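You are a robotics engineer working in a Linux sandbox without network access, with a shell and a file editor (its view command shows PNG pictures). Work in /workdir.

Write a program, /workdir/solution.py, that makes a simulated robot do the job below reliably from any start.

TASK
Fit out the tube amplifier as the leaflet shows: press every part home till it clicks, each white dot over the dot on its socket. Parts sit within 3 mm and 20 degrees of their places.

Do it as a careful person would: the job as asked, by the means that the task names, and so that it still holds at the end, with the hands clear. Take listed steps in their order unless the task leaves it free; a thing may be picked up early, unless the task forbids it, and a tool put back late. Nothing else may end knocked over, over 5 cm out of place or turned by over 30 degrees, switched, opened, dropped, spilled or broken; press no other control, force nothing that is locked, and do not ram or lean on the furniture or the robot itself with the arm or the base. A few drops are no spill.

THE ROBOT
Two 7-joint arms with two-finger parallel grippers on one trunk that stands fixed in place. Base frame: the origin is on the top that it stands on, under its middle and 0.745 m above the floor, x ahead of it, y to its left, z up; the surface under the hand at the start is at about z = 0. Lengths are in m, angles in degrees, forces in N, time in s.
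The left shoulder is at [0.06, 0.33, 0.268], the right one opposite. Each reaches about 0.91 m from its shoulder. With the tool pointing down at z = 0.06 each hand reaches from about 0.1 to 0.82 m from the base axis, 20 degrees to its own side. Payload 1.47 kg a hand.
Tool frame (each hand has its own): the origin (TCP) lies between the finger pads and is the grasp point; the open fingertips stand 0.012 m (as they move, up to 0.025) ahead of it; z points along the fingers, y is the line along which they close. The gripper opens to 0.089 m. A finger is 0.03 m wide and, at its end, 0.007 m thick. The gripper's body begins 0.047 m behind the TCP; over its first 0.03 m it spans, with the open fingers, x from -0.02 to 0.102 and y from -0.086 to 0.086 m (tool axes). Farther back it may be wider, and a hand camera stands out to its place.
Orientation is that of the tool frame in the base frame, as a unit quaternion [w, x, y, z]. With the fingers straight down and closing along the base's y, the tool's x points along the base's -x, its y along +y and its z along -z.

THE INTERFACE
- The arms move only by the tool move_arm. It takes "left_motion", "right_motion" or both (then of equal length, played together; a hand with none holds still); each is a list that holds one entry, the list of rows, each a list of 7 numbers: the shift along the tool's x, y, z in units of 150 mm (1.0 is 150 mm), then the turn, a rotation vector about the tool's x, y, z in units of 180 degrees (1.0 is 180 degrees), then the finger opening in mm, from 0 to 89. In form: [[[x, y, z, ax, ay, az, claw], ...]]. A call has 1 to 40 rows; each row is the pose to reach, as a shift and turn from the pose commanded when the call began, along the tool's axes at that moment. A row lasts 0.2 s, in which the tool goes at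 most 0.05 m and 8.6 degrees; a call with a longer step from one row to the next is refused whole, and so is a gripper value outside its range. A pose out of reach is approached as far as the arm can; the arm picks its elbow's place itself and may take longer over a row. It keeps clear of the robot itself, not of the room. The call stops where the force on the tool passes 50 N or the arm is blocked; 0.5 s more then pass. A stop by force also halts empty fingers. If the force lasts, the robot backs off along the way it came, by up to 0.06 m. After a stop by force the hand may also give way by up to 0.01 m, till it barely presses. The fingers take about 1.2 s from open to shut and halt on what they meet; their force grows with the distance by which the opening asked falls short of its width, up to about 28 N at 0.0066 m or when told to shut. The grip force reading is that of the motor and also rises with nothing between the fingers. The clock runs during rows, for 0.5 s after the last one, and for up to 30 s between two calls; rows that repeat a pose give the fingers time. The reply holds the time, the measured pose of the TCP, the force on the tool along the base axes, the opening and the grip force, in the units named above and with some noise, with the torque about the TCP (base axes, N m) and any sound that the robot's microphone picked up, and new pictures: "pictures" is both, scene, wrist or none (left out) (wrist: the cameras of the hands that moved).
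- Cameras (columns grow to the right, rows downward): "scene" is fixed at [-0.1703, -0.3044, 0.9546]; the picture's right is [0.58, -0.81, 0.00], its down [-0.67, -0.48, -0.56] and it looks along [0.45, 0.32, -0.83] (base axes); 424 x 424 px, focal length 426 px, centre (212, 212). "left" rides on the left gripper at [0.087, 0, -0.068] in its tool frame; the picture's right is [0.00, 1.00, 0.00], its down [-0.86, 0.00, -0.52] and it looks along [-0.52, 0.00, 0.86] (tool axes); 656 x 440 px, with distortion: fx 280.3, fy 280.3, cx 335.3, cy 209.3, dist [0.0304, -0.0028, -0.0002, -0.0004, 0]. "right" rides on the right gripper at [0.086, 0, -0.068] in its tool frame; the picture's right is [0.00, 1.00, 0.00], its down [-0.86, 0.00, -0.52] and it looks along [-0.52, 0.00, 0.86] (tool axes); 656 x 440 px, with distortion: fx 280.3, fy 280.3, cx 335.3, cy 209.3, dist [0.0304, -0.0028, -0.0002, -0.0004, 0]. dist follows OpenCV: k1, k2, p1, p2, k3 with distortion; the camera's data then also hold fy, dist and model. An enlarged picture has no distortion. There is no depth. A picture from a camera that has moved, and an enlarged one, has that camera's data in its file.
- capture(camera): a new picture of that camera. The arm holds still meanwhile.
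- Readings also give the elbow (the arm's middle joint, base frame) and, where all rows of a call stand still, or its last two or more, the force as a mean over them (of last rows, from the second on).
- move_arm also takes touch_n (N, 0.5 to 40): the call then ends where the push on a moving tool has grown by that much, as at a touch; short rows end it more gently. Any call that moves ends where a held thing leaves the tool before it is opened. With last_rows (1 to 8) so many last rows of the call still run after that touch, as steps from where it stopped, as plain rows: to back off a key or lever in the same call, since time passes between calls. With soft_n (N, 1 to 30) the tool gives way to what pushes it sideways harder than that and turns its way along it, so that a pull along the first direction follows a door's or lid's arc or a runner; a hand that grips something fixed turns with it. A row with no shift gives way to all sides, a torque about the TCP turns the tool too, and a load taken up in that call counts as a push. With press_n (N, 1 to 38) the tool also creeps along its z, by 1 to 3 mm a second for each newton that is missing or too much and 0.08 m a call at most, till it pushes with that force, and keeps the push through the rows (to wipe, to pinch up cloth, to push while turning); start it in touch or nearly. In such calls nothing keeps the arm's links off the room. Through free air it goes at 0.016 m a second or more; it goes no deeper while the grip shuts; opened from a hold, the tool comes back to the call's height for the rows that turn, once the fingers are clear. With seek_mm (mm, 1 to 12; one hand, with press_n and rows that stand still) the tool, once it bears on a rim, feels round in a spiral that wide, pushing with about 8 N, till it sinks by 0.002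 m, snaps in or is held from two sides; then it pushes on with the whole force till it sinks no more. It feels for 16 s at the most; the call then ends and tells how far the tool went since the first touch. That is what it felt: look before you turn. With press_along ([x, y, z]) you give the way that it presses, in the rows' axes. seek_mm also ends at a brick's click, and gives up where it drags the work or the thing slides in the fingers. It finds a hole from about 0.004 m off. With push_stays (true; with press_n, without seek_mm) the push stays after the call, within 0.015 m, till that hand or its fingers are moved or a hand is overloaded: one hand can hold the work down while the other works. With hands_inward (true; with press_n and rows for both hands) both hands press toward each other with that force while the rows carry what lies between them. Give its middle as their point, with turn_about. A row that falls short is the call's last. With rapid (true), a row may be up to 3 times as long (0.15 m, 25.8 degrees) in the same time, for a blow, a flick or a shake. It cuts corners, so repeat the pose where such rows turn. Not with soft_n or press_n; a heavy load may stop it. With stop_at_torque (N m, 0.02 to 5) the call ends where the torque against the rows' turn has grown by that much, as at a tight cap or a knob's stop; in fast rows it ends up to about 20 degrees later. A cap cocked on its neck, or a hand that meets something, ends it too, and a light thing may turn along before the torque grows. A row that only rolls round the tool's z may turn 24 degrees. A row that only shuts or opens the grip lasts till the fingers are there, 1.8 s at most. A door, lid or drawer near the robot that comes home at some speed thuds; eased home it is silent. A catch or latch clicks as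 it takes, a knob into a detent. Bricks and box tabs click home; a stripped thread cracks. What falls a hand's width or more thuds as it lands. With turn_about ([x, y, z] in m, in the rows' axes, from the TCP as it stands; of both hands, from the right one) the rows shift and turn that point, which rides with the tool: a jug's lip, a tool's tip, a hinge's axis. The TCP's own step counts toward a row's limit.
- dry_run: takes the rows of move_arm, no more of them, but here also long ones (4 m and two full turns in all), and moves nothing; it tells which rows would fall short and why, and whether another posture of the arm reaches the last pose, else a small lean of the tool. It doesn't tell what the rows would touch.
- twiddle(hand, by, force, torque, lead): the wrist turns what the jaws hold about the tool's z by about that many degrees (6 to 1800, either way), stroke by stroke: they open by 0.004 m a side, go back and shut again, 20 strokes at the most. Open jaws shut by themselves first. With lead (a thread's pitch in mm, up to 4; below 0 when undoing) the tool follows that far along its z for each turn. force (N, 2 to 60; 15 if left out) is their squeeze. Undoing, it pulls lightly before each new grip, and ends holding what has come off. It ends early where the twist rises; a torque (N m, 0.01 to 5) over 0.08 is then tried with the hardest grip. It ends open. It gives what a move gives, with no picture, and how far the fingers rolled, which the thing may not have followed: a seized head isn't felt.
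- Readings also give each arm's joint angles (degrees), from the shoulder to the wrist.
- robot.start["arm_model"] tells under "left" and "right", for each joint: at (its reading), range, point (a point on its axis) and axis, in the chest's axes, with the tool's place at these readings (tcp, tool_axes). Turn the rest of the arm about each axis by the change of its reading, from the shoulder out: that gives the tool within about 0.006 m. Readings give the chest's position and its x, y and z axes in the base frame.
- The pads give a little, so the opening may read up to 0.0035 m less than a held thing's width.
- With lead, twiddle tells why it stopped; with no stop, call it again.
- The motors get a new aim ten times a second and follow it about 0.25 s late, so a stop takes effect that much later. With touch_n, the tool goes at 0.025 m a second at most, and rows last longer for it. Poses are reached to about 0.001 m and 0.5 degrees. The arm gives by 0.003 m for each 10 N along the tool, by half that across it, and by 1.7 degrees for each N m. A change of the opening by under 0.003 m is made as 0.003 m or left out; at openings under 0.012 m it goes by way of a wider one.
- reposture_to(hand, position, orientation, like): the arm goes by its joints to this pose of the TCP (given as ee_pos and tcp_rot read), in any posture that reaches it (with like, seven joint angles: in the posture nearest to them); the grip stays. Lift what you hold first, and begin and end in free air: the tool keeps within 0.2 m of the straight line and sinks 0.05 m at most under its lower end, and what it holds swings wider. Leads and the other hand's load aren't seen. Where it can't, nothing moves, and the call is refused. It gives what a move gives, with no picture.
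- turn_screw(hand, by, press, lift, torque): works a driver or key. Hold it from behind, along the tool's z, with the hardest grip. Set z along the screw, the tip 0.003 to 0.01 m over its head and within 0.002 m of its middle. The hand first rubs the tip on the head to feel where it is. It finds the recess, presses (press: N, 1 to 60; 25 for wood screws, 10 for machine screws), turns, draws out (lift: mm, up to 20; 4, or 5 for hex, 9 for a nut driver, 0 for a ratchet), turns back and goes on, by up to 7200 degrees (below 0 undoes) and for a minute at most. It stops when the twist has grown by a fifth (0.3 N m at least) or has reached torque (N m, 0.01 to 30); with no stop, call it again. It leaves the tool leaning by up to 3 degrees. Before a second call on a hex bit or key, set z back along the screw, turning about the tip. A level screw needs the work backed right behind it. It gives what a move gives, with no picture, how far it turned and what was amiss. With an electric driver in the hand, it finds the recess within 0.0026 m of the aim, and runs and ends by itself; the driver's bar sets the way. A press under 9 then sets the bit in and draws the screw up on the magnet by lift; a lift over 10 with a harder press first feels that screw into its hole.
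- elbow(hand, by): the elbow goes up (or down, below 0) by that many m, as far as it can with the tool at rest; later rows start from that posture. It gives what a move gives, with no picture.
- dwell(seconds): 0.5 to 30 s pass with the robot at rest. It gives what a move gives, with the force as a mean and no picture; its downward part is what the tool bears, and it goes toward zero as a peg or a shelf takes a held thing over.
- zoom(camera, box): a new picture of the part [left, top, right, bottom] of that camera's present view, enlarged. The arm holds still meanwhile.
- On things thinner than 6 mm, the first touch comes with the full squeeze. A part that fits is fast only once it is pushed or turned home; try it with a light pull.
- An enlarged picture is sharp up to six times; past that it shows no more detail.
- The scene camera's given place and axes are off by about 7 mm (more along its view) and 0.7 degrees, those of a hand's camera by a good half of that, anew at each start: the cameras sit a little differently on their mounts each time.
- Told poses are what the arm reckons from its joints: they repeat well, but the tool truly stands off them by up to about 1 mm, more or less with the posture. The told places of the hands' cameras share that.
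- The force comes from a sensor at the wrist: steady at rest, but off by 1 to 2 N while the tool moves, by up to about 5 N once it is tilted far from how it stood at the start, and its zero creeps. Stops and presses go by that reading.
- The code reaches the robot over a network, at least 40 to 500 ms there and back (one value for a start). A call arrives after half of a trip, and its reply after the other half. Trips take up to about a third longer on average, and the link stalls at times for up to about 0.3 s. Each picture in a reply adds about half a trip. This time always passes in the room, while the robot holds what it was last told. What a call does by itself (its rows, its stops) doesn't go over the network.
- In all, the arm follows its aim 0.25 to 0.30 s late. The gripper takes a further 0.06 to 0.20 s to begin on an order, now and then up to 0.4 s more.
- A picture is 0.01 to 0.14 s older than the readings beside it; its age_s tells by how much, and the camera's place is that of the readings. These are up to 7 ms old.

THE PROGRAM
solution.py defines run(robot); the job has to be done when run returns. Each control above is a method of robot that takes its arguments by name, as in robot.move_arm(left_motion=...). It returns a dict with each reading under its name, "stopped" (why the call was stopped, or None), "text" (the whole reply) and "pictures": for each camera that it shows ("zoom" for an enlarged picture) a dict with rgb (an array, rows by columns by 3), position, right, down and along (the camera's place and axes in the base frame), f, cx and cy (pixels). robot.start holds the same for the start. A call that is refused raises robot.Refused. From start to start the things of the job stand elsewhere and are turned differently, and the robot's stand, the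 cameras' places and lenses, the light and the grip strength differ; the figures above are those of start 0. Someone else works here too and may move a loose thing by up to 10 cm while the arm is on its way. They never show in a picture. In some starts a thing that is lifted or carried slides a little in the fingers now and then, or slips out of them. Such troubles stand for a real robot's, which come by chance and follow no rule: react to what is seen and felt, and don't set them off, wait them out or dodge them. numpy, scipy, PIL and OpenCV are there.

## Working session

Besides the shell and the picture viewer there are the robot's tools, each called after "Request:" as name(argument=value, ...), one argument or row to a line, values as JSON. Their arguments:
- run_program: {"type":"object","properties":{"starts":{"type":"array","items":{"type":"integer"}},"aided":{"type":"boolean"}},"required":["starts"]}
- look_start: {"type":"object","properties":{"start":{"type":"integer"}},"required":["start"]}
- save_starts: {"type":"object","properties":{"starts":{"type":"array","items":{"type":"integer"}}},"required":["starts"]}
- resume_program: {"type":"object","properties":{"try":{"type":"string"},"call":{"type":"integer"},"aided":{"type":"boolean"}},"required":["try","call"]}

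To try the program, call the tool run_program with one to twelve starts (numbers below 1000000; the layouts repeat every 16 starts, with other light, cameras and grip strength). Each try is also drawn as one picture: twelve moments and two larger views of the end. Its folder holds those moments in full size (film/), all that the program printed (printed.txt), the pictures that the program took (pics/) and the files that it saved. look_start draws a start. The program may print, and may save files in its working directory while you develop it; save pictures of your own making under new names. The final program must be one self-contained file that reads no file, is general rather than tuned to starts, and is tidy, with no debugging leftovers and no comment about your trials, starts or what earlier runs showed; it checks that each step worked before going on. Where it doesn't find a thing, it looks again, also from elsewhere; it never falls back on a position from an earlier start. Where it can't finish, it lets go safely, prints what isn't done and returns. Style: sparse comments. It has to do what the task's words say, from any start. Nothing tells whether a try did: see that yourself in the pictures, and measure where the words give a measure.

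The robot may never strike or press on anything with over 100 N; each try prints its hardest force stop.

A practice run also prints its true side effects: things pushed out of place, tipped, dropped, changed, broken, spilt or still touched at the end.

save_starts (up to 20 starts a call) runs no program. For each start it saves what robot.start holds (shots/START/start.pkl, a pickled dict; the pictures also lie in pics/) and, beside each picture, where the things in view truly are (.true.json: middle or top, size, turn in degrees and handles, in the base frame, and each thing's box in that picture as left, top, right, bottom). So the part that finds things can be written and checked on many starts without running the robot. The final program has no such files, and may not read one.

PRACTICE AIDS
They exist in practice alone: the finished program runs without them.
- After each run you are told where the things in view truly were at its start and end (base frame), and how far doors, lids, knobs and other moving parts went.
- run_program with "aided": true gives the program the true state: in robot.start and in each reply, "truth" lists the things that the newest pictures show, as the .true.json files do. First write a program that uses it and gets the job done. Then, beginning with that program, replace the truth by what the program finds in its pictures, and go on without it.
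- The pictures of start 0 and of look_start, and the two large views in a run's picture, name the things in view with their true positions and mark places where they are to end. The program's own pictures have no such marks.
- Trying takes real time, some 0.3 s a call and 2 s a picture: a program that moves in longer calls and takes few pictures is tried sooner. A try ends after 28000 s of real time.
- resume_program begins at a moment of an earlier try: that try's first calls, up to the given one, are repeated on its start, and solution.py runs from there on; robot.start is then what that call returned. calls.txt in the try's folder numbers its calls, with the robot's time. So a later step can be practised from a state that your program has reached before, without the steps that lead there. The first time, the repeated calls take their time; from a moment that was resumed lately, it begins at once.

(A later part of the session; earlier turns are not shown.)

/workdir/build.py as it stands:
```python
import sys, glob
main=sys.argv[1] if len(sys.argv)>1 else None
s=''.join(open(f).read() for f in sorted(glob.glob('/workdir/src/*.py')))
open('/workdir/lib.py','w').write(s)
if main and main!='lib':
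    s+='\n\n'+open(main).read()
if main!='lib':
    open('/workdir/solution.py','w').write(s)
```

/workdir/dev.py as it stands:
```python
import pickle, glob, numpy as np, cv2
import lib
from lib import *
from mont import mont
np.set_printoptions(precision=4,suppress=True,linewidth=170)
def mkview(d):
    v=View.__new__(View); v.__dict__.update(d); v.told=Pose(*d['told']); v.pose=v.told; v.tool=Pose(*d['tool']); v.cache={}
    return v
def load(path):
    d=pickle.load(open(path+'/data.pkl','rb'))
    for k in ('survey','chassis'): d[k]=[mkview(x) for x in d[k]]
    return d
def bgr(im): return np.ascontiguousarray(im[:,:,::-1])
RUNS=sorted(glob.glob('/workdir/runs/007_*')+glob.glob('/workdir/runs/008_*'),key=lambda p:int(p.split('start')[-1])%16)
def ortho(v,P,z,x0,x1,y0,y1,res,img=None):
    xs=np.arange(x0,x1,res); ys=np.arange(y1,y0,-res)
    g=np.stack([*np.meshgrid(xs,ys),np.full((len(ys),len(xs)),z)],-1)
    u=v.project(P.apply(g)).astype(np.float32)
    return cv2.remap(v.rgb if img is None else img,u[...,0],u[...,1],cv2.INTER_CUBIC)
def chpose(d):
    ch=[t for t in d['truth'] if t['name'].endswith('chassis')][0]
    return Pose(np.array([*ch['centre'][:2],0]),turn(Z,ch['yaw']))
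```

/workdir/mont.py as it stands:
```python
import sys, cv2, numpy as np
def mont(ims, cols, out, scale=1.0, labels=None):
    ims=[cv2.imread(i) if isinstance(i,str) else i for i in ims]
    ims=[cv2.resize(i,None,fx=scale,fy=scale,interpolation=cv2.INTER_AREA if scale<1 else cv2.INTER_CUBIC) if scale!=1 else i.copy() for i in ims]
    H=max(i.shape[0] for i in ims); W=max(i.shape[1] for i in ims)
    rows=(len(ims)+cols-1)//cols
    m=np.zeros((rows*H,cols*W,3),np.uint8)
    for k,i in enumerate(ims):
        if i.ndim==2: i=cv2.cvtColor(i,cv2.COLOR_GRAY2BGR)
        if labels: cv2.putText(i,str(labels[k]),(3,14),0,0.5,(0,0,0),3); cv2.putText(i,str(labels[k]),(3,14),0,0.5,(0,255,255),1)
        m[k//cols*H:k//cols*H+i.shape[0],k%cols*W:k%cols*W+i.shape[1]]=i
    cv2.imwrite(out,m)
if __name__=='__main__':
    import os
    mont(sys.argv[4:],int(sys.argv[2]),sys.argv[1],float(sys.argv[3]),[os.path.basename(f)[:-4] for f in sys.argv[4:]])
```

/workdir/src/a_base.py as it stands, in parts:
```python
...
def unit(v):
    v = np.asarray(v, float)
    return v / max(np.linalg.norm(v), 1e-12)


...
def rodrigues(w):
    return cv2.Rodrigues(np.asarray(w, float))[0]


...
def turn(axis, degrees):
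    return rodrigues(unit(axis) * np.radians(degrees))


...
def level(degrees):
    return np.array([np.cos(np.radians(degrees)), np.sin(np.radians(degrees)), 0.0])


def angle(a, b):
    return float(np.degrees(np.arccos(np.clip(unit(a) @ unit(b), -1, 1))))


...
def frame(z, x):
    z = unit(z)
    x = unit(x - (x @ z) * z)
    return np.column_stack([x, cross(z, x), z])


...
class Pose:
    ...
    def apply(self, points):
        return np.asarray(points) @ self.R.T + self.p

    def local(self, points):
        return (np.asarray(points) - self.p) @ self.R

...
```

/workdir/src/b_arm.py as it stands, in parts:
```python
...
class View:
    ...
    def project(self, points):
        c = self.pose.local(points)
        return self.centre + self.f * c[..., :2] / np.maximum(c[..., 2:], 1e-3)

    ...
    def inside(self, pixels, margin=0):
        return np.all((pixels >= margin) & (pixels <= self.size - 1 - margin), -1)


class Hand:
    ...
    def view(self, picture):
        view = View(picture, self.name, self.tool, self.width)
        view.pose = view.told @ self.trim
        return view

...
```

View /workdir/tmp/m.png

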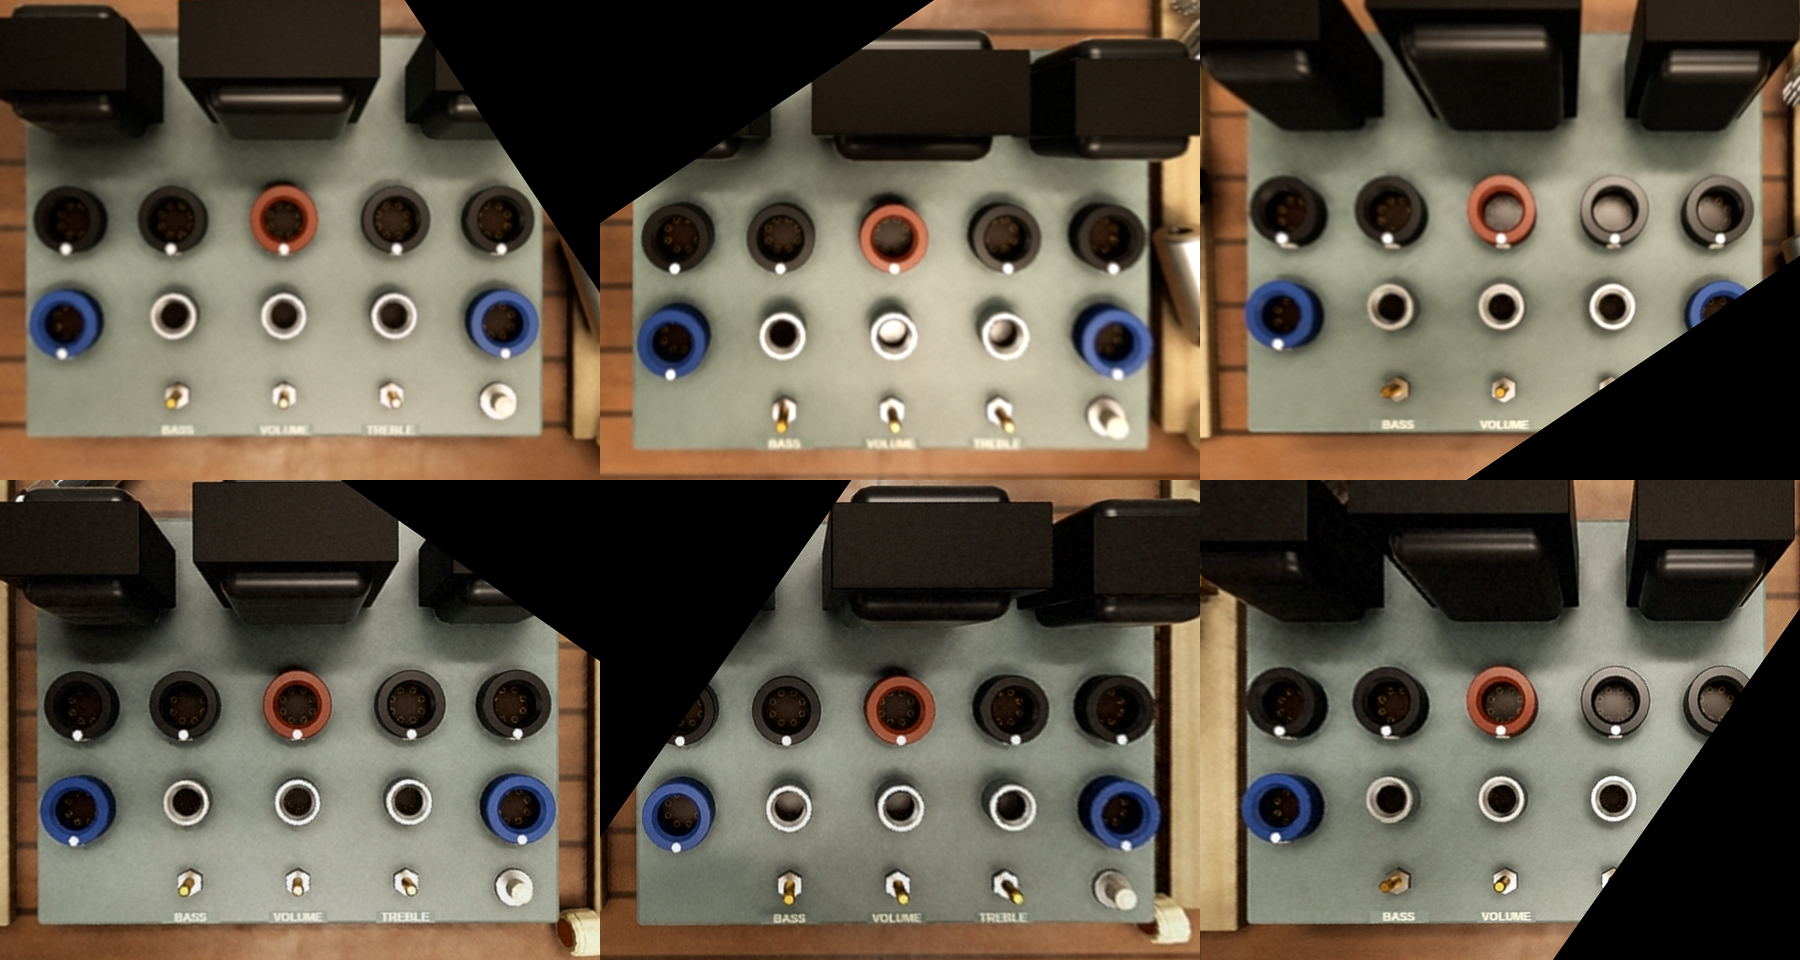

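```bash
cd /workdir; cat > tmp/ba.py <<'EOF'
import sys; sys.path.insert(0,'/workdir')
from dev import *
from scipy.ndimage import map_coordinates
pts=np.array([[x,-0.010,.054] for x in(-.110,-.057,0,.057,.110)]+[[x,-.063,.054] for x in(-.11,.11)]+[[x,-.044,.054] for x in(-.055,0,.055)])
res=0.0004
def kern(r0,r1,r2,r3):
    n=int(r3/res)+2; y,x=np.mgrid[-n:n+1,-n:n+1]*res; r=np.hypot(x,y)
    band=lambda a,b: np.clip((r-a)/res+.5,0,1)*np.clip((b-r)/res+.5,0,1)
    p=band(r0,r1); q=band(r2,r3)*(1-p); return (p/p.sum()-q/q.sum()).astype(np.float32)
KD=kern(-1,.0024,.0026,.0045); KR=kern(.0095,.0112,.006,.0145)
def detect(v,C):
    o=ortho(v,C,.054,-.15,.15,-.1,.04,res).min(-1).astype(np.float32)
    a=cv2.filter2D(o,-1,KD); b=cv2.filter2D(o,-1,KR)
    px=np.stack([(pts[:,0]+.15)/res,(.04-pts[:,1])/res],1).round().astype(int)
    n=35; ad=cv2.dilate(a,np.ones((9,9))); bd=cv2.dilate(b,np.ones((9,9)))
    S=sum(cv2.GaussianBlur((ad if i<7 else bd),(0,0),2)[y-n:y+n+1,x-n:x+n+1] for i,(x,y) in enumerate(px))
    dy,dx=np.array(np.unravel_index(S.argmax(),S.shape))-n
    out=[]
    for i,(x,y) in enumerate(px+[dx,dy]):
        m=a if i<7 else b; w=m[y-8:y+9,x-8:x+9]; j,k=np.unravel_index(w.argmax(),w.shape)
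        if w.max()<(70 if i<7 else 40) or min(j,k)==0 or max(j,k)==16: continue
        sx=(w[j,k-1]-w[j,k+1])/2/(w[j,k-1]+w[j,k+1]-2*w[j,k]); sy=(w[j-1,k]-w[j+1,k])/2/(w[j-1,k]+w[j+1,k]-2*w[j,k])
        P=C.apply([(x-8+k+sx)*res-.15,.04-(y-8+j+sy)*res,.054]); u=v.project(P)
        if v.inside(u,8): out.append((i,u))
    return out
D=[load(r) for r in RUNS]
obs=[[detect(v,chpose(d)) for v in d['chassis']] for d in D]
print([[len(o) for o in ob] for ob in obs][:4])
def struct(s):
    a,b,y,z,cx,cy,cz,sx,sy,sz=s
    return np.array([[x,y,z] for x in(-a,-b,0,b,a)]+[[x,cy,cz] for x in(-cx,cx)]+[[x,sy,sz] for x in(-sx,0,sx)])
def resid_run(k,s,x):
    d=D[k]; C0=chpose(d); C=Pose(C0.p+[x[0],x[1],0],C0.R@turn(Z,x[2])); P=C.apply(struct(s)); r=[]
    for v,ob in zip(d['chassis'],obs[k]):
        t=x[3:9] if v.hand=='left' else x[9:15]
        v.pose=v.told@Pose(t[:3],rodrigues(t[3:]))
        if ob:
            i=[o[0] for o in ob]; u=np.array([o[1] for o in ob])
            r.append(((v.project(P[i])-u)*v.pose.local(P[i])[:,2:]/v.f/0.0003).ravel())
    return np.concatenate(r+[x[:2]/0.0004,x[2:3]/.4,x[3:6]/.003,x[6:9]/.006,x[9:12]/.003,x[12:15]/.006])
s0=np.array([.11,.057,-.01,.054,.11,-.063,.054,.055,-.044,.054])
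f=lambda p: np.concatenate([resid_run(k,p[:10],p[10+15*k:25+15*k]) for k in range(len(D))])
sol=least_squares(f,np.r_[s0,np.zeros(15*len(D))],loss='soft_l1',x_scale=np.r_[np.ones(10)*1e-3,np.tile([1e-3,1e-3,.1]+[1e-3]*12,len(D))],max_nfev=20)
print(sol.x[:10]*1000)
for k in range(len(D)):
    x=sol.x[10+15*k:25+15*k]; r=resid_run(k,sol.x[:10],x)[:-15]*.3
    print(RUNS[k][-7:],np.round(x[:2]*1000,1),np.round(x[2],2),np.round(x[3:6]*1000,1),np.round(np.degrees(x[6:9]),2),np.round(x[9:12]*1000,1),np.round(np.degrees(x[12:15]),2),'rms',round(np.sqrt(np.mean(r**2)),2),round(np.abs(r).max(),2))
pickle.dump({RUNS[k]:sol.x[10+15*k:25+15*k] for k in range(len(D))},open('tmp/calib.pkl','wb'))
EOF
time python3 tmp/ba.py
```

```text
[[6, 7, 6, 8, 7, 7], [10, 10, 8, 10, 9, 10], [10, 10, 9, 9, 7, 8], [9, 10, 8, 10, 9, 8]]
[107.5619  55.8041  -6.5564  55.136  109.5093 -58.3134  55.2189  54.808  -40.0121  54.7507]
_start0 [0.1 0.4] -0.17 [ 1.6  0.7 -6.7] [-0.03  0.02  0.2 ] [ 2.9  3.5 -2.5] [-0.11  0.14 -0.17] rms 0.45 1.22
start17 [-0.  0.] 0.36 [-0.6 -0.7  2. ] [-0.07 -0.28  0.15] [-5.5 -0.2 -0.1] [-0.19  0.09 -0.01] rms 0.61 1.48
start18 [0.1 0.8] -0.05 [ 5.  -4.5  0.9] [0.11 0.21 0.01] [ 1.2  2.1 -1.6] [ 0.09 -0.12 -0.04] rms 0.56 1.36
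_start3 [0.3 0.3] 0.52 [1.7 1.7 4.4] [ 0.11 -0.21 -0.04] [-0.   0.  -2.3] [-0.1  -0.22  0.13] rms 0.54 1.2
start20 [0.3 0. ] 0.35 [-3.9 -2.2  6.4] [-0.08 -0.01  0.  ] [-3.2 -3.3 -2. ] [ 0.01 -0.02  0.12] rms 0.49 1.2
start21 [-0.2 -0.3] 0.5 [ 0.1  4.  -0.8] [-0.03  0.21 -0.06] [-6.9  0.6 -4.9] [ 0.05 -0.3   0.22] rms 0.54 1.46
_start6 [0.1 0.5] 0.52 [-2.8  0.   9.1] [-0.07 -0.17 -0.1 ] [-4.2 -2.8 -2.7] [ 0.04 -0.1   0.25] rms 0.28 0.71
start23 [ 0.  -0.2] -0.33 [-0.5 -0.8 -0.8] [ 0.17  0.18 -0.05] [-3.6 -2.9  5.4] [ 0.28 -0.18 -0.1 ] rms 0.44 1.33
_start8 [-0.1 -0.4] -0.34 [1.8 5.6 3.1] [-0.1  -0.05  0.16] [-1.2  1.4 -4.2] [-0.11 -0.03 -0.31] rms 0.33 0.8
start25 [-0.3 -0.1] 0.18 [ 2.2 -2.4  4.2] [-0.12 -0.14  0.03] [-2.7  5.1 -6.7] [-0.13 -0.03  0.01] rms 0.52 1.69
start26 [0.4 0.3] -0.15 [-1.5  0.1  0.7] [ 0.02  0.18 -0.24] [0.8 0.7 0.5] [ 0.26 -0.19  0.13] rms 0.71 1.76
start27 [ 0.  -0.1] 0.05 [ 0.5 -3.  -9.9] [0.05 0.03 0.14] [ 2.4 -0.8 -1.2] [ 0.34  0.27 -0.05] rms 0.46 1.23
start28 [-0.2  0.2] -0.12 [ 1.7 -1.9  0.7] [ 0.09  0.04 -0.12] [-3.9 -4.  -1.3] [ 0.14 -0.11 -0.05] rms 0.62 1.65
start29 [-0.9 -0.1] -0.27 [ 1.1 -1.1  8.4] [ 0.27 -0.2   0.16] [-4.3 -3.2 -7.7] [ 0.07 -0.04 -0.32] rms 0.43 1.64
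start30 [0.5 0.5] 0.09 [3.8 0.6 1.4] [ 0.11 -0.08 -0.04] [1.9 0.2 2.9] [-0.11 -0.22 -0.01] rms 0.74 2.12
start31 [-0.5  0.2] 0.1 [ 1.4  2.4 -0.2] [-0.08  0.29 -0.  ] [ 3.3 -1.6  6.5] [0.3  0.11 0.11] rms 1.06 2.74
real	0m19.307s
user	0m21.364s
sys	0m0.608s
```

```bash
cd /workdir
cat >> dev.py <<'EOF'
def loadc(r):
    d=load(r); x=pickle.load(open('/workdir/tmp/calib.pkl','rb'))[r]
    for v in d['survey']+d['chassis']:
        t=x[3:9] if v.hand=='left' else x[9:15]
        v.pose=v.told@Pose(t[:3],rodrigues(t[3:]))
    C0=chpose(d); d['C']=Pose(C0.p+[x[0],x[1],0],C0.R@turn(Z,x[2])); return d
EOF
python3 - <<'EOF'
from dev import *
def feat(rgb):
    f=cv2.GaussianBlur(rgb.astype(np.float32),(0,0),0.7)+8
    l=np.log(f); return l[...,0]-l[...,2], l[...,1]-(l[...,0]+l[...,2])/2, l.mean(-1)
ims=[]
for r in RUNS:
    d=loadc(r); s=r[-7:]
    for v in (d['survey'][1],d['survey'][13]):
        w,g,l=feat(v.rgb)
        P=d['C'].apply([[x,y,.042] for x in(-.08,-.027,.027,.08) for y in(-.02,-.065)]); u=v.project(P); u=u[v.inside(u,3)].astype(int)
        c=np.median(np.stack([w,g,l],-1)[u[:,1],u[:,0]],0) if len(u) else np.zeros(3)
        top=(slice(0,250),); m=l[:250]>np.log(200); 
        wood=(w[:250]>.45+c[0])&(g[:250]<c[1]-.05)
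        s+=f' | ch {c.round(2)} white {np.median(w[:250][m]):.2f} tab {np.median(w[:250][wood]):.2f} {np.median(g[:250][wood]):.2f} {np.median(l[:250][wood]):.2f}'
    print(s)
for k,i in [(0,4),(5,13),(8,13),(12,13),(10,4),(15,10)]:
    d=loadc(RUNS[k]); v=d['survey'][i]; w,g,l=feat(v.rgb)
    ims+=[bgr(v.rgb)[:330],np.clip((w+.2)*200,0,255).astype(np.uint8)[:330],np.clip(g*500+128,0,255).astype(np.uint8)[:330]]
mont(ims,3,'tmp/m.png',0.9)
EOF
```

```text
_start0 | ch [-0.02  0.06  5.17] white 0.31 tab 0.61 -0.00 4.73 | ch [-0.02  0.07  5.15] white 0.14 tab 0.64 0.00 4.81
start17 | ch [0.13 0.08 5.18] white 0.21 tab 0.72 0.02 4.64 | ch [0.1  0.07 5.21] white 0.19 tab 0.75 0.02 4.69
start18 | ch [0.15 0.07 5.13] white 0.19 tab 0.78 0.00 4.56 | ch [0.18 0.06 5.02] white 0.24 tab 0.75 -0.00 4.58
_start3 | ch [0.04 0.06 5.34] white 0.14 tab 0.66 0.00 4.67 | ch [0.08 0.07 5.1 ] white 0.16 tab 0.72 0.01 4.65
start20 | ch [0.03 0.05 5.  ] white 0.09 tab 0.69 -0.02 4.62 | ch [0.04 0.05 5.05] white 0.13 tab 0.72 -0.01 4.67
start21 | ch [0.16 0.04 5.13] white 0.20 tab 0.79 -0.03 4.60 | ch [0.11 0.05 5.11] white 0.15 tab 0.79 -0.02 4.63
_start6 | ch [-0.    0.05  5.12] white 0.11 tab 0.66 -0.01 4.62 | ch [0.01 0.06 5.01] white 0.13 tab 0.65 -0.01 4.71
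start23 | ch [0.15 0.04 5.21] white 0.20 tab 0.80 -0.05 4.11 | ch [0.14 0.05 5.25] white 0.25 tab 0.75 -0.01 4.63
_start8 | ch [-0.    0.04  5.3 ] white 0.09 tab 0.62 -0.02 4.56 | ch [0.12 0.05 5.04] white 0.21 tab 0.77 -0.02 4.62
start25 | ch [0.09 0.06 5.03] white 0.13 tab 0.69 -0.01 4.53 | ch [0.07 0.07 5.25] white 0.35 tab 0.73 -0.00 4.80
start26 | ch [0.05 0.05 5.24] white 0.15 tab 0.66 -0.01 4.62 | ch [0.12 0.06 5.  ] white 0.16 tab 0.71 0.01 4.53
start27 | ch [0.07 0.04 5.32] white 0.15 tab 0.72 -0.02 4.56 | ch [0.16 0.05 5.15] white 0.22 tab 0.80 -0.01 4.73
start28 | ch [0.11 0.05 5.1 ] white 0.14 tab 0.69 -0.00 4.54 | ch [0.1  0.08 5.11] white 0.15 tab 0.74 0.02 4.62
start29 | ch [0.01 0.06 5.1 ] white 0.09 tab 0.67 -0.01 4.46 | ch [-0.01  0.07  5.04] white 0.09 tab 0.63 -0.00 4.61
start30 | ch [0.04 0.06 5.27] white 0.14 tab 0.69 0.01 4.65 | ch [0.05 0.06 5.21] white 0.16 tab 0.64 0.01 4.69
start31 | ch [0.26 0.03 4.18] white 0.13 tab 0.77 -0.03 4.32 | ch [0.02 0.07 4.96] white 0.05 tab 0.65 0.01 4.58
```

View /workdir/tmp/m.png

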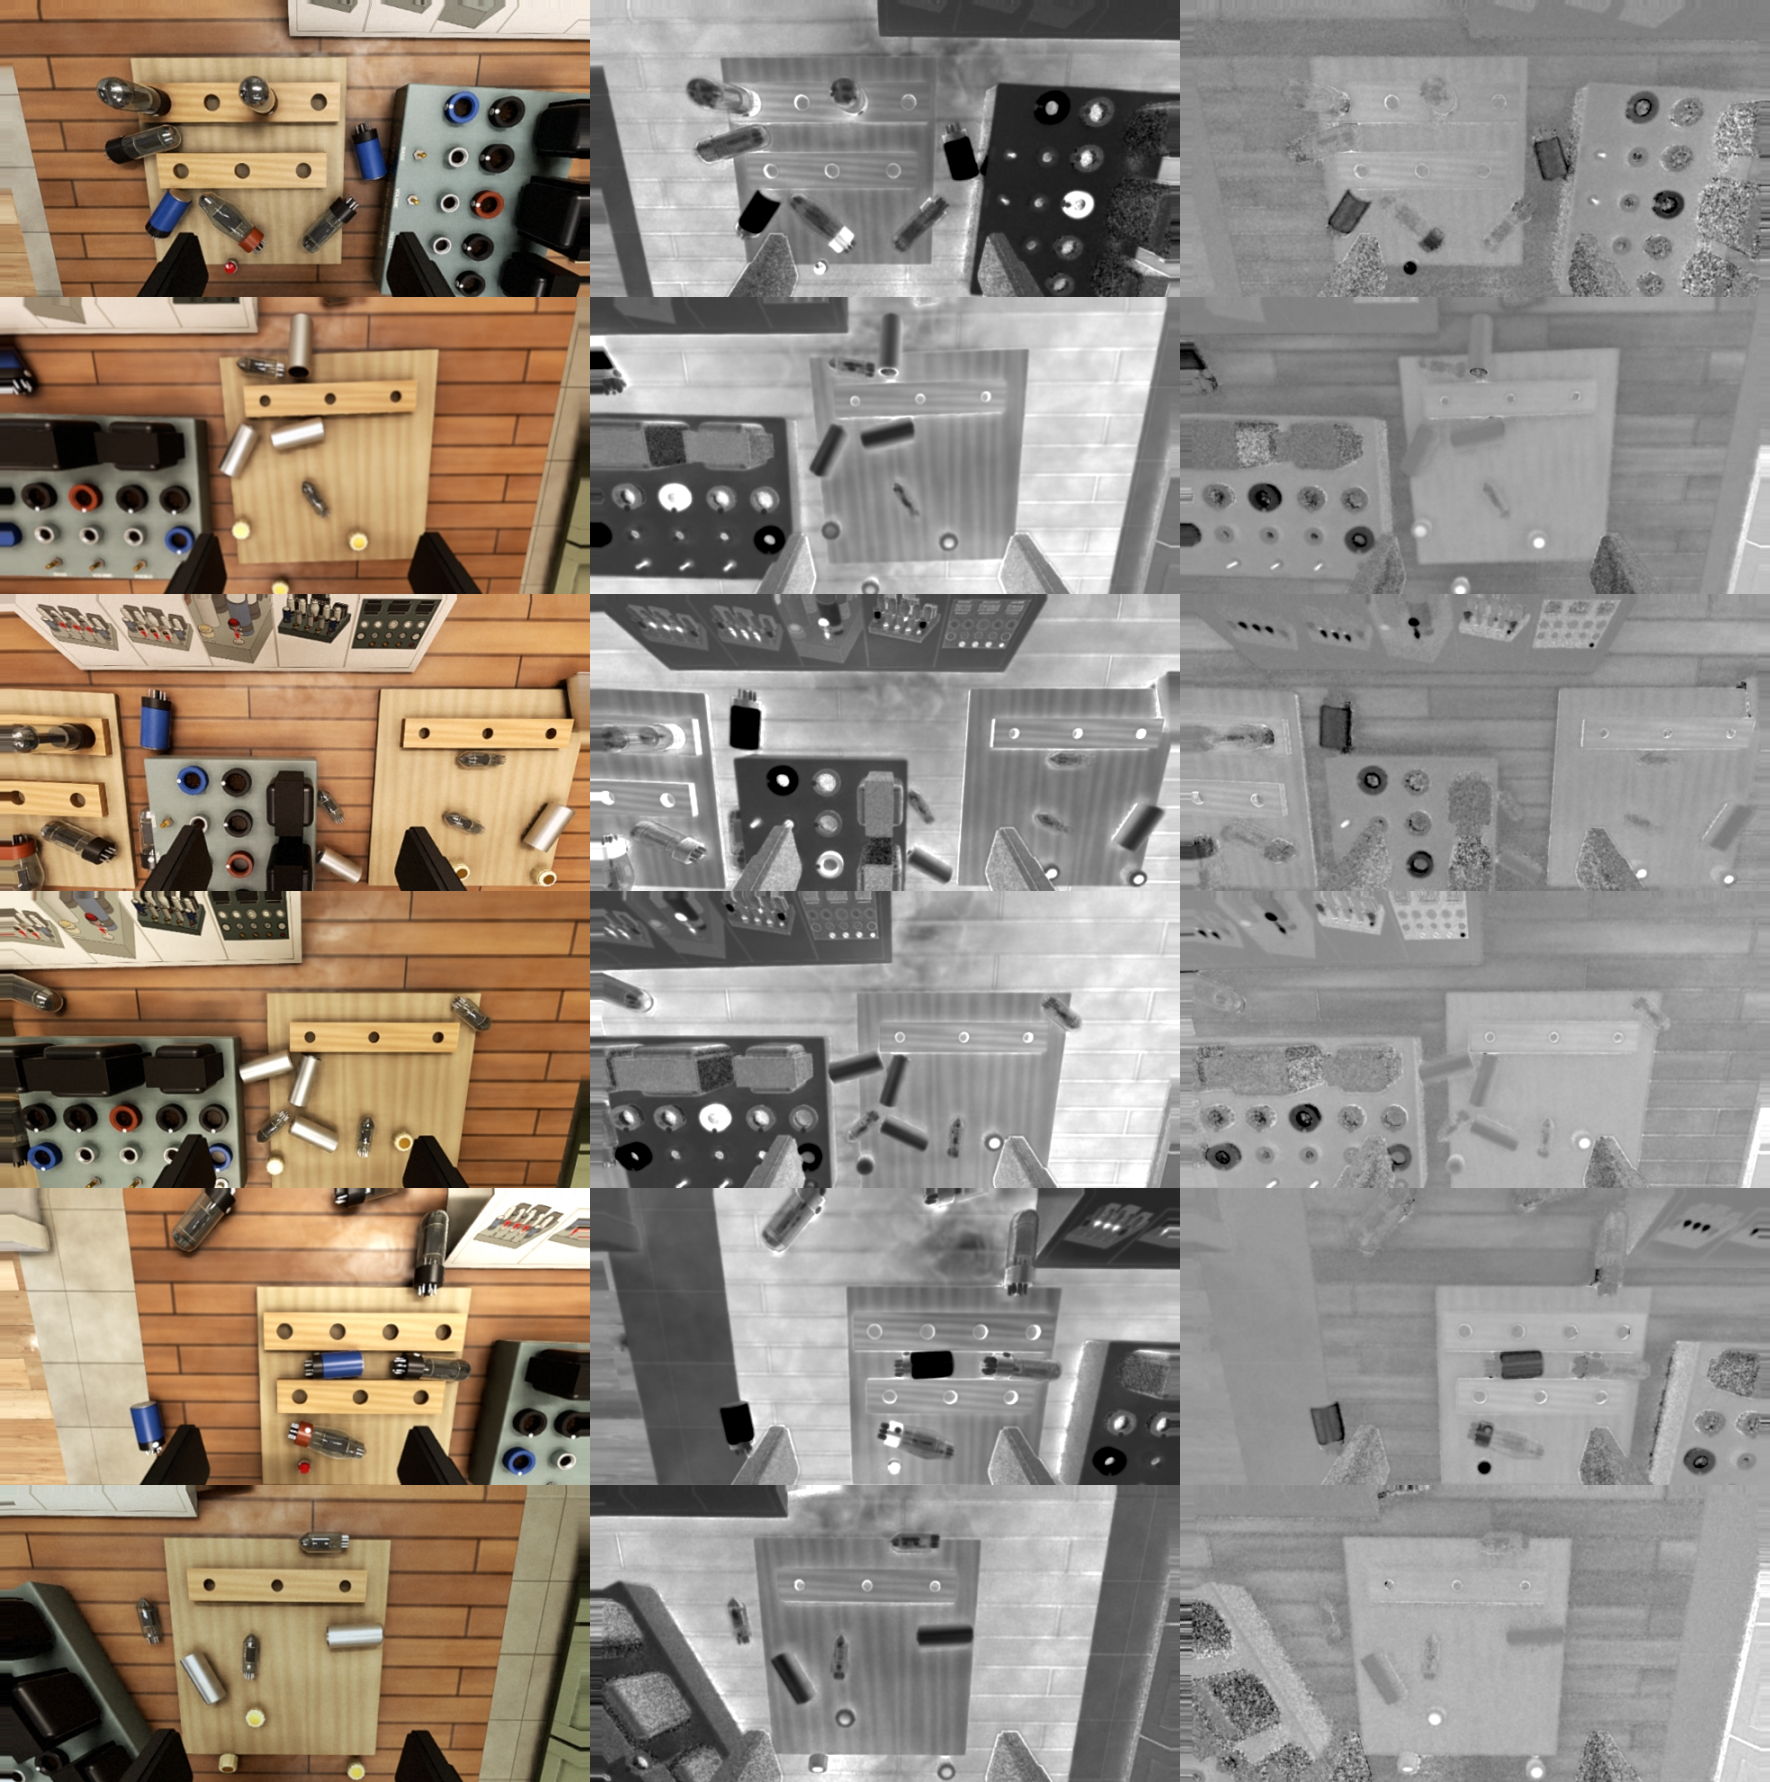

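```bash
cd /workdir
cat > tmp/extra.py <<'EOF'
J='pilot lamp jewel';K='amplifier knob'
EXTRA={0:[(J,.197,.479,.019)],3:[(J,.141,.42,.009)],8:[(K,.178,-.291,.019),(K,.18,-.345,.019)],1:[(J,.172,.508,.009)],2:[(J,.204,.235,.019)],4:[(J,.15,.478,.019)],7:[(J,.204,.292,.019)],9:[(J,.262,.395,.019),(K,.262,-.19,.019)],10:[(J,.181,.378,.019)],11:[(J,.213,.531,.019)],6:[(K,.203,-.338,.019)]}
BOARDS={0:[(.335,.455,-90)],2:[(.335,.274,-88),(.335,-.355,-90)],4:[(.279,.403,-92)],7:[(.285,.305,-90)],11:[(.285,.405,-90)]}
LEAF={0:(.593,.18,-91),3:(.595,.1,-90),8:(.545,-.05,-90),2:(.595,-.05,-90),7:(.552,0,-90),11:(.552,.108,-89),10:(.545,0,-90)}
EOF
```

```text
(no output)
```

Request:
save_starts(
  starts=[16,17,18,19,20,21,22,23,24,25,26,27,28,29,30,31,37,44,45,46],
)

```text
shots/16: start.pkl, pics/000_scene.true.json, pics/000_right.true.json, pics/000_left.true.json
shots/17: start.pkl, pics/000_scene.true.json, pics/000_right.true.json, pics/000_left.true.json
shots/18: start.pkl, pics/000_scene.true.json, pics/000_right.true.json, pics/000_left.true.json
shots/19: start.pkl, pics/000_scene.true.json, pics/000_right.true.json, pics/000_left.true.json
shots/20: start.pkl, pics/000_scene.true.json, pics/000_right.true.json, pics/000_left.true.json
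shots/21: start.pkl, pics/000_scene.true.json, pics/000_right.true.json, pics/000_left.true.json
shots/22: start.pkl, pics/000_scene.true.json, pics/000_right.true.json, pics/000_left.true.json
shots/23: start.pkl, pics/000_scene.true.json, pics/000_right.true.json, pics/000_left.true.json
shots/24: start.pkl, pics/000_scene.true.json, pics/000_right.true.json, pics/000_left.true.json
shots/25: start.pkl, pics/000_scene.true.json, pics/000_right.true.json, pics/000_left.true.json
shots/26: start.pkl, pics/000_scene.true.json, pics/000_right.true.json, pics/000_left.true.json
shots/27: start.pkl, pics/000_scene.true.json, pics/000_right.true.json, pics/000_left.true.json
shots/28: start.pkl, pics/000_scene.true.json, pics/000_right.true.json, pics/000_left.true.json
shots/29: start.pkl, pics/000_scene.true.json, pics/000_right.true.json, pics/000_left.true.json
shots/30: start.pkl, pics/000_scene.true.json, pics/000_right.true.json, pics/000_left.true.json
shots/31: start.pkl, pics/000_scene.true.json, pics/000_right.true.json, pics/000_left.true.json
shots/37: start.pkl, pics/000_scene.true.json, pics/000_right.true.json, pics/000_left.true.json
shots/44: start.pkl, pics/000_scene.true.json, pics/000_right.true.json, pics/000_left.true.json
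shots/45: start.pkl, pics/000_scene.true.json, pics/000_right.true.json, pics/000_left.true.json
shots/46: start.pkl, pics/000_scene.true.json, pics/000_right.true.json, pics/000_left.true.json
```

```bash
cd /workdir; cat > tmp/truthall.py <<'EOF'
import json,glob,pickle,sys,numpy as np
sys.path.insert(0,'/workdir/tmp')
from extra import *
T={k:[] for k in range(16)}
def add(k,t):
    if not any(o['name']==t['name'] and np.linalg.norm(np.subtract(o['centre'],t['centre']))<.006 for o in T[k]): T[k].append(t)
for f in glob.glob('/workdir/shots/*/pics/*.true.json'):
    for t in json.load(open(f))['things']: add(int(f.split('/')[3])%16,t)
for k,l in EXTRA.items():
    for n,*c in l: add(k,dict(name=n,centre=c,tilt=0,yaw=0))
pickle.dump(T,open('/workdir/tmp/truth.pkl','wb'))
sz={}
for k in T:
    for t in T[k]:
        if 'size' in t: sz[t['name']]=t['size']
    print(k,'knobs',sum(t['name']==K for t in T[k]),'jewel',sum(t['name']==J for t in T[k]),[(t['name'][:6]+t['name'][-7:],t['centre'][:2],t['yaw']) for t in T[k] if 'board' in t['name'] or 'leaf' in t['name']])
print(sz)
EOF
python3 tmp/truthall.py
python3 - <<'EOF'
from dev import *
ims=[]
for k,i,z,box in [(2,4,.022,(.18,.48,.12,.44)),(2,10,.022,(.18,.48,-.52,-.20)),(2,2,.0,(.40,.70,-.30,.22))]:
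    d=loadc(RUNS[k]); v=d['survey'][i]
    o=bgr(ortho(v,Pose(np.zeros(3),turn(Z,-90)),z,-box[3],-box[2],box[0],box[1],0.0005 if z else .0008)); ims.append(o)
mont(ims,3,'tmp/m.png')
EOF
```

```text
0 knobs 2 jewel 1 []
1 knobs 2 jewel 1 []
2 knobs 2 jewel 1 []
3 knobs 2 jewel 1 []
4 knobs 3 jewel 1 []
5 knobs 2 jewel 0 []
6 knobs 3 jewel 0 []
7 knobs 3 jewel 1 [('tube aleaflet', [0.552, 0.0], -90.0)]
8 knobs 2 jewel 1 [('tube aleaflet', [0.545, -0.05], -90.0), ('seconds board', [0.288, -0.354], -90.0)]
9 knobs 3 jewel 1 []
10 knobs 3 jewel 1 [('tube aleaflet', [0.545, 0.0], -90.0)]
11 knobs 2 jewel 1 []
12 knobs 2 jewel 0 []
13 knobs 2 jewel 0 []
14 knobs 2 jewel 0 []
15 knobs 2 jewel 0 []
{'tube amplifier chassis': [0.27, 0.21, 0.117], 'black power tube': [0.032, 0.032, 0.095], 'brown rectifier tube': [0.039, 0.039, 0.106], 'blue capacitor': [0.033, 0.033, 0.071], 'small radio tube': [0.021, 0.021, 0.057], 'tube shield': [0.028, 0.028, 0.064], 'amplifier knob': [0.025, 0.025, 0.017], 'pilot lamp jewel': [0.019, 0.019, 0.018], 'tube amplifier leaflet': [0.42, 0.193, 0.265], 'second tube amplifier parts board': [0.27, 0.28, 0.022]}
```

View /workdir/tmp/m.png

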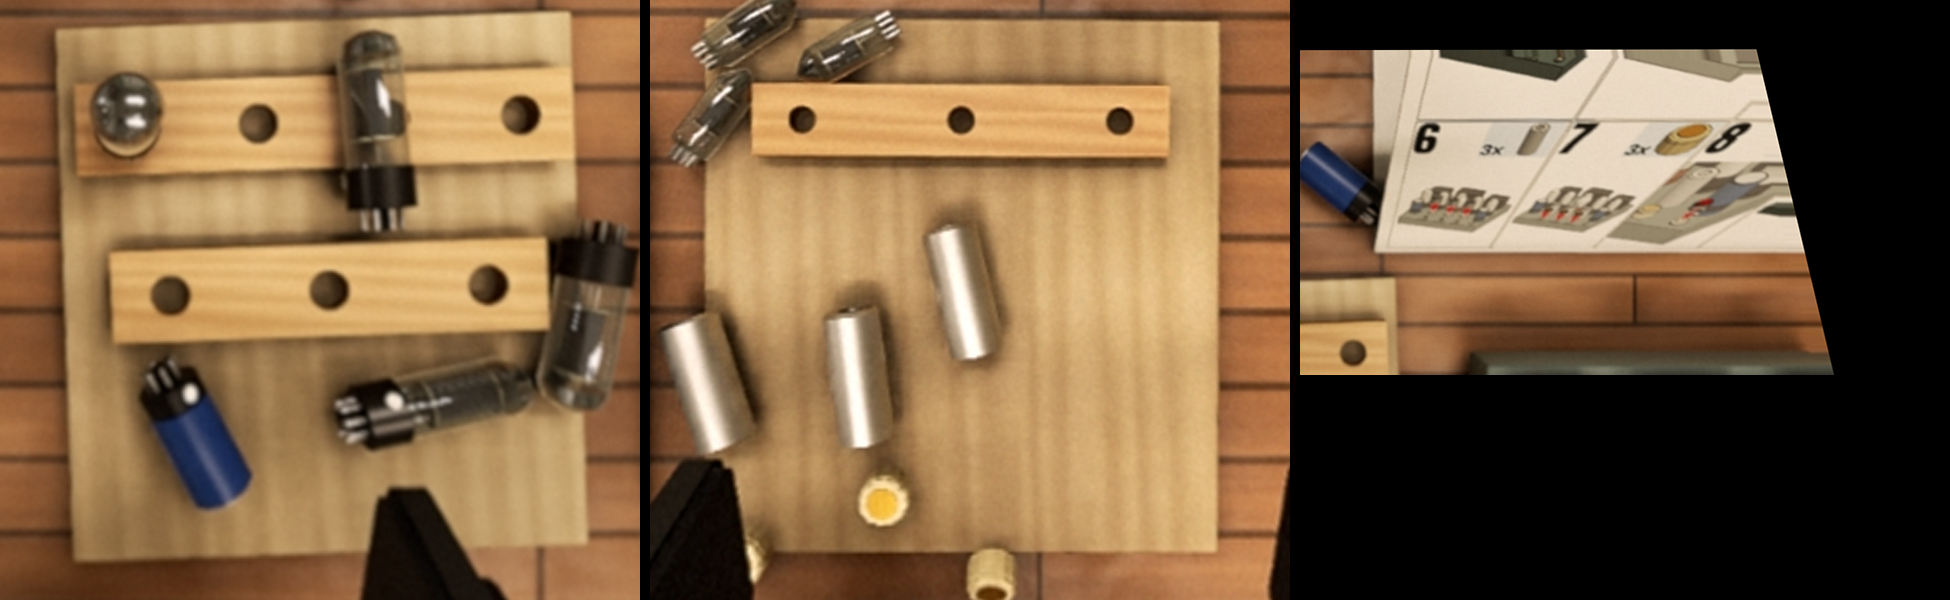

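```bash
cd /workdir
cat > src/c_shapes.py <<'EOF'


# ---------------------------------------------------------------- shapes

def lathe(profile, sides=32):
    around = np.linspace(0, 2 * np.pi, sides, endpoint=False)
    return np.array([[r * np.cos(a), r * np.sin(a), s] for s, r in profile for a in around])


class Kind:
    """A turned part: convex pieces, each a list of (height over the foot, radius) in mm."""

    def __init__(self, name, *pieces):
        self.name = name
        self.pieces = [np.array(piece, float) / 1000 for piece in pieces]
        self.meshes = [lathe(piece) for piece in self.pieces]
        self.profile = np.vstack(self.pieces)
        self.length, self.radius = self.profile.max(0)

    def radius_at(self, s):
        return np.interp(s, *self.profile.T)

    def distance(self, points):
        s, r = points[..., 2], np.hypot(points[..., 0], points[..., 1])
        radial, axial = r - self.radius_at(s), np.maximum(-s, s - self.length)
        return np.hypot(np.maximum(radial, 0), np.maximum(axial, 0)) + np.minimum(np.maximum(radial, axial), 0)


RECTIFIER = Kind("rectifier tube", [(0, 9.5), (10, 9.5)], [(10, 16), (30, 16)],
                 [(30, 14.5), (62, 19.5), (70, 19.5), (92, 12), (100, 10.5), (106, 4)])
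POWER = Kind("power tube", [(0, 9.5), (10, 9.5)], [(10, 16), (30, 16)],
             [(30, 15), (83, 15), (89, 12.5), (93, 8), (95, 2)])
CAPACITOR = Kind("capacitor", [(0, 9.5), (10, 9.5)], [(10, 16), (22, 16.5), (70, 16.5), (71, 15.5)])
SMALL = Kind("small tube", [(0, 6.5), (9, 6.5)], [(9, 9.5), (10, 10.5), (46, 10.5), (53, 6), (57, 1)])
SHIELD = Kind("shield", [(0, 14), (62, 14), (64, 12)])
KNOB = Kind("knob", [(0, 12.3), (14, 12.3), (17, 10.5)])
JEWEL = Kind("jewel", [(0, 9.5), (10, 9.5), (15, 7.5), (18, 4)])
KINDS = [RECTIFIER, POWER, CAPACITOR, SMALL, SHIELD, KNOB, JEWEL]


class Box:
    def __init__(self, middle, half, R=np.eye(3)):
        self.pose, self.half = Pose(np.array(middle, float), R), np.array(half, float)
        self.corners = self.pose.apply(np.array(list(itertools.product((-1, 1), repeat=3))) * self.half)

    def distance(self, points):
        d = np.abs(self.pose.local(points)) - self.half
        return np.linalg.norm(np.maximum(d, 0), axis=-1) + np.minimum(d.max(-1), 0)


def along(foot, axis):
    axis = unit(axis)
    return Pose(np.asarray(foot, float), frame(axis, X if abs(axis[0]) < 0.8 else Y))


def outline(meshes, pose, view, spacing=3.0):
    """Points on the silhouette of a union of convex meshes, in its own frame, with outward picture normals."""
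    hulls = []
    for mesh in meshes:
        pixels = view.project(pose.apply(mesh))
        order = cv2.convexHull(pixels.astype(np.float32), clockwise=False, returnPoints=False).ravel()
        hulls.append((mesh[order], pixels[order]))
    points, normals = [], []
    for i, (corners, pixels) in enumerate(hulls):
        edges = np.roll(pixels, -1, 0) - pixels
        lengths = np.linalg.norm(edges, axis=1) + 1e-9
        ends = np.cumsum(lengths)
        marks = np.arange(spacing / 2, ends[-1], max(spacing, ends[-1] / 150))
        k = np.searchsorted(ends, marks)
        t = 1 - (ends[k] - marks) / lengths[k]
        at = pixels[k] + t[:, None] * edges[k]
        free = view.inside(at, 2)
        for j, (_, other) in enumerate(hulls):
            if j != i:
                side = np.roll(other, -1, 0) - other
                side = side / (np.linalg.norm(side, axis=1, keepdims=True) + 1e-9)
                d = at[:, None] - other
                free &= (d[..., 0] * side[:, 1] - d[..., 1] * side[:, 0]).max(1) > 1.0
        points.append((corners[k] + t[:, None] * (np.roll(corners, -1, 0) - corners)[k])[free])
        normals.append((edges[k, ::-1] * [1, -1] / lengths[k, None])[free])
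    return np.vstack(points), np.vstack(normals)


def sample(image, pixels):
    flat = pixels.reshape(-1, 2).astype(np.float32)
    pad = -len(flat) % 256
    grid = np.vstack([flat, np.zeros((pad + 256, 2), np.float32)]).reshape(-1, 256, 2)
    values = cv2.remap(image, grid, None, cv2.INTER_LINEAR, borderMode=cv2.BORDER_REPLICATE)
    return values.reshape((-1,) + image.shape[2:])[:len(flat)].reshape(pixels.shape[:-1] + image.shape[2:])
EOF
python3 build.py lib
cat > label0.py <<'EOF'
from dev import *
NAME={'black power tube':POWER,'brown rectifier tube':RECTIFIER,'blue capacitor':CAPACITOR,'small radio tube':SMALL,'tube shield':SHIELD,'amplifier knob':KNOB,'pilot lamp jewel':JEWEL}
def grads(v):
    if 'g' not in v.cache:
        l=np.log(cv2.GaussianBlur(v.rgb.astype(np.float32),(0,0),0.8)+25)
        f=np.stack([l.mean(-1),1.5*(l[...,0]-l[...,2]),3*(l[...,1]-(l[...,0]+l[...,2])/2)],-1)
        v.cache['g']=(cv2.Sobel(f,-1,1,0)/8,cv2.Sobel(f,-1,0,1)/8)
    return v.cache['g']
def fingerfree(v,P):
    c=v.pose.local(P); u=c[...,:2]/c[...,2:]*280.3
    return (c[...,2]>.02)&((u[...,1]<38)|((np.abs(u[...,0])<100)&(u[...,1]<200)))
def edge(v,u,n):
    gx,gy=grads(v); a=sample(gx,u); b=sample(gy,u)
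    gn=np.linalg.norm(a*n[...,:1]+b*n[...,1:],axis=-1); gt=np.linalg.norm(-a*n[...,1:]+b*n[...,:1],axis=-1)
    return np.tanh(np.maximum(gn-.7*gt,0)/.07)
def score(meshes,pose,views,sp=2.5):
    s=0;c=0
    for v in views:
        P,n=outline(meshes,pose,v,sp)
        if len(P)==0: continue
        W=pose.apply(P); ok=fingerfree(v,W); s+=edge(v,v.project(W),n)[ok].sum(); c+=ok.sum()
    return s/max(c,1)
def good(d,c,n=5):
    vs=[v for v in d['survey']+d['chassis'] if fingerfree(v,np.array(c)) and v.inside(v.project(np.array(c)),25)]
    return sorted(vs,key=lambda v:angle(v.pose.p-c,Z))[:n]
def mk(kind,c,t,a):
    ax=np.sin(np.radians(t))*level(a)+np.cos(np.radians(t))*Z
    return along(np.array(c)-ax*kind.length/2,ax)
def polish(f,x,steps,rounds=4):
    x=np.array(x,float); best=f(x); steps=np.array(steps,float)
    for r in range(rounds):
        for it in range(6):
            ch=False
            for i in range(len(x)):
                for s in (1,-1):
                    y=x.copy(); y[i]+=s*steps[i]; e=f(y)
                    if e>best: best,x,ch=e,y,True
            if not ch: break
        steps/=2
    return x,best
if __name__=='__main__':
    import sys
    T=pickle.load(open('tmp/truth.pkl','rb'))
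    for k in map(int,sys.argv[1:]):
        d=loadc(RUNS[k]); L=[]
        for t in T[k]:
            if t['name'] not in NAME: continue
            kind=NAME[t['name']]; c=np.array(t['centre']); vs=good(d,c)
            A=np.arange(0,360,4.) if t['tilt']>3 else [0.]
            sc=[score(kind.meshes,mk(kind,c,t['tilt'],a),vs[:4]) for a in A]; a=A[int(np.argmax(sc))]
            x,b=polish(lambda x:score(kind.meshes,mk(kind,c+[x[0],x[1],0],t['tilt'],x[2]),vs)-.02*(x[0]**2+x[1]**2)*1e6,[0,0,a],[.0006,.0006,2],3)
            L.append(dict(kind=KINDS.index(kind),c=c+[x[0],x[1],0],tilt=t['tilt'],az=x[2],score=b,true=c))
        pickle.dump(L,open(f'tmp/lab{k}.pkl','wb'))
EOF
export OMP_NUM_THREADS=1 OPENBLAS_NUM_THREADS=1; time (python3 label0.py 0 1 2 3 4 5 6 7 & python3 label0.py 8 9 10 11 12 13 14 15; wait)
cat > tmp/meanimg.py <<'EOF'
import sys; sys.path.insert(0,'/workdir')
from label0 import *
def crop(v,pose,kind,res,m=.008,hw=.026):
    mid=pose.apply([0,0,kind.length/2]); R=frame(pose.axis,v.pose.p-mid)
    s=np.arange(-m,kind.length+m,res); w=np.arange(-hw,hw,res)
    g=pose.p+s[None,:,None]*R[:,2]+w[:,None,None]*R[:,1]
    u=v.project(g).astype(np.float32); return cv2.remap(v.rgb,u[...,0],u[...,1],cv2.INTER_CUBIC)
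if __name__=='__main__':
  acc={i:[] for i in range(7)}
  for k in range(16):
    d=loadc(RUNS[k])
    for l in pickle.load(open(f'tmp/lab{k}.pkl','rb')):
        kind=KINDS[l['kind']]; pose=mk(kind,l['c'],l['tilt'],l['az'])
        for v in good(d,l['c'],8):
            if abs(angle(v.pose.p-l['c'],pose.axis)-90)<(10 if l['kind']<5 else 42): acc[l['kind']].append(crop(v,pose,kind,.0002))
  ims=[]
  for i in range(7):
    if not acc[i]: continue
    m=bgr(np.mean(acc[i],0).astype(np.uint8)); print(i,len(acc[i]))
    for pc in KINDS[i].pieces:
        for s,r in pc: cv2.circle(m,(int((s+.008)/.0002),int((.026-r)/.0002)),2,(0,255,0),-1)
    for s in range(0,110,10): cv2.line(m,(40+s*5,250),(40+s*5,260),(255,255,255))
    ims.append(m)
  mont(ims,3,'tmp/m.png')
EOF
python3 tmp/meanimg.py
```

```text
0 31
1 82
2 55
3 70
4 65
5 40
6 6
real	0m19.142s
user	0m36.781s
sys	0m0.376s
```

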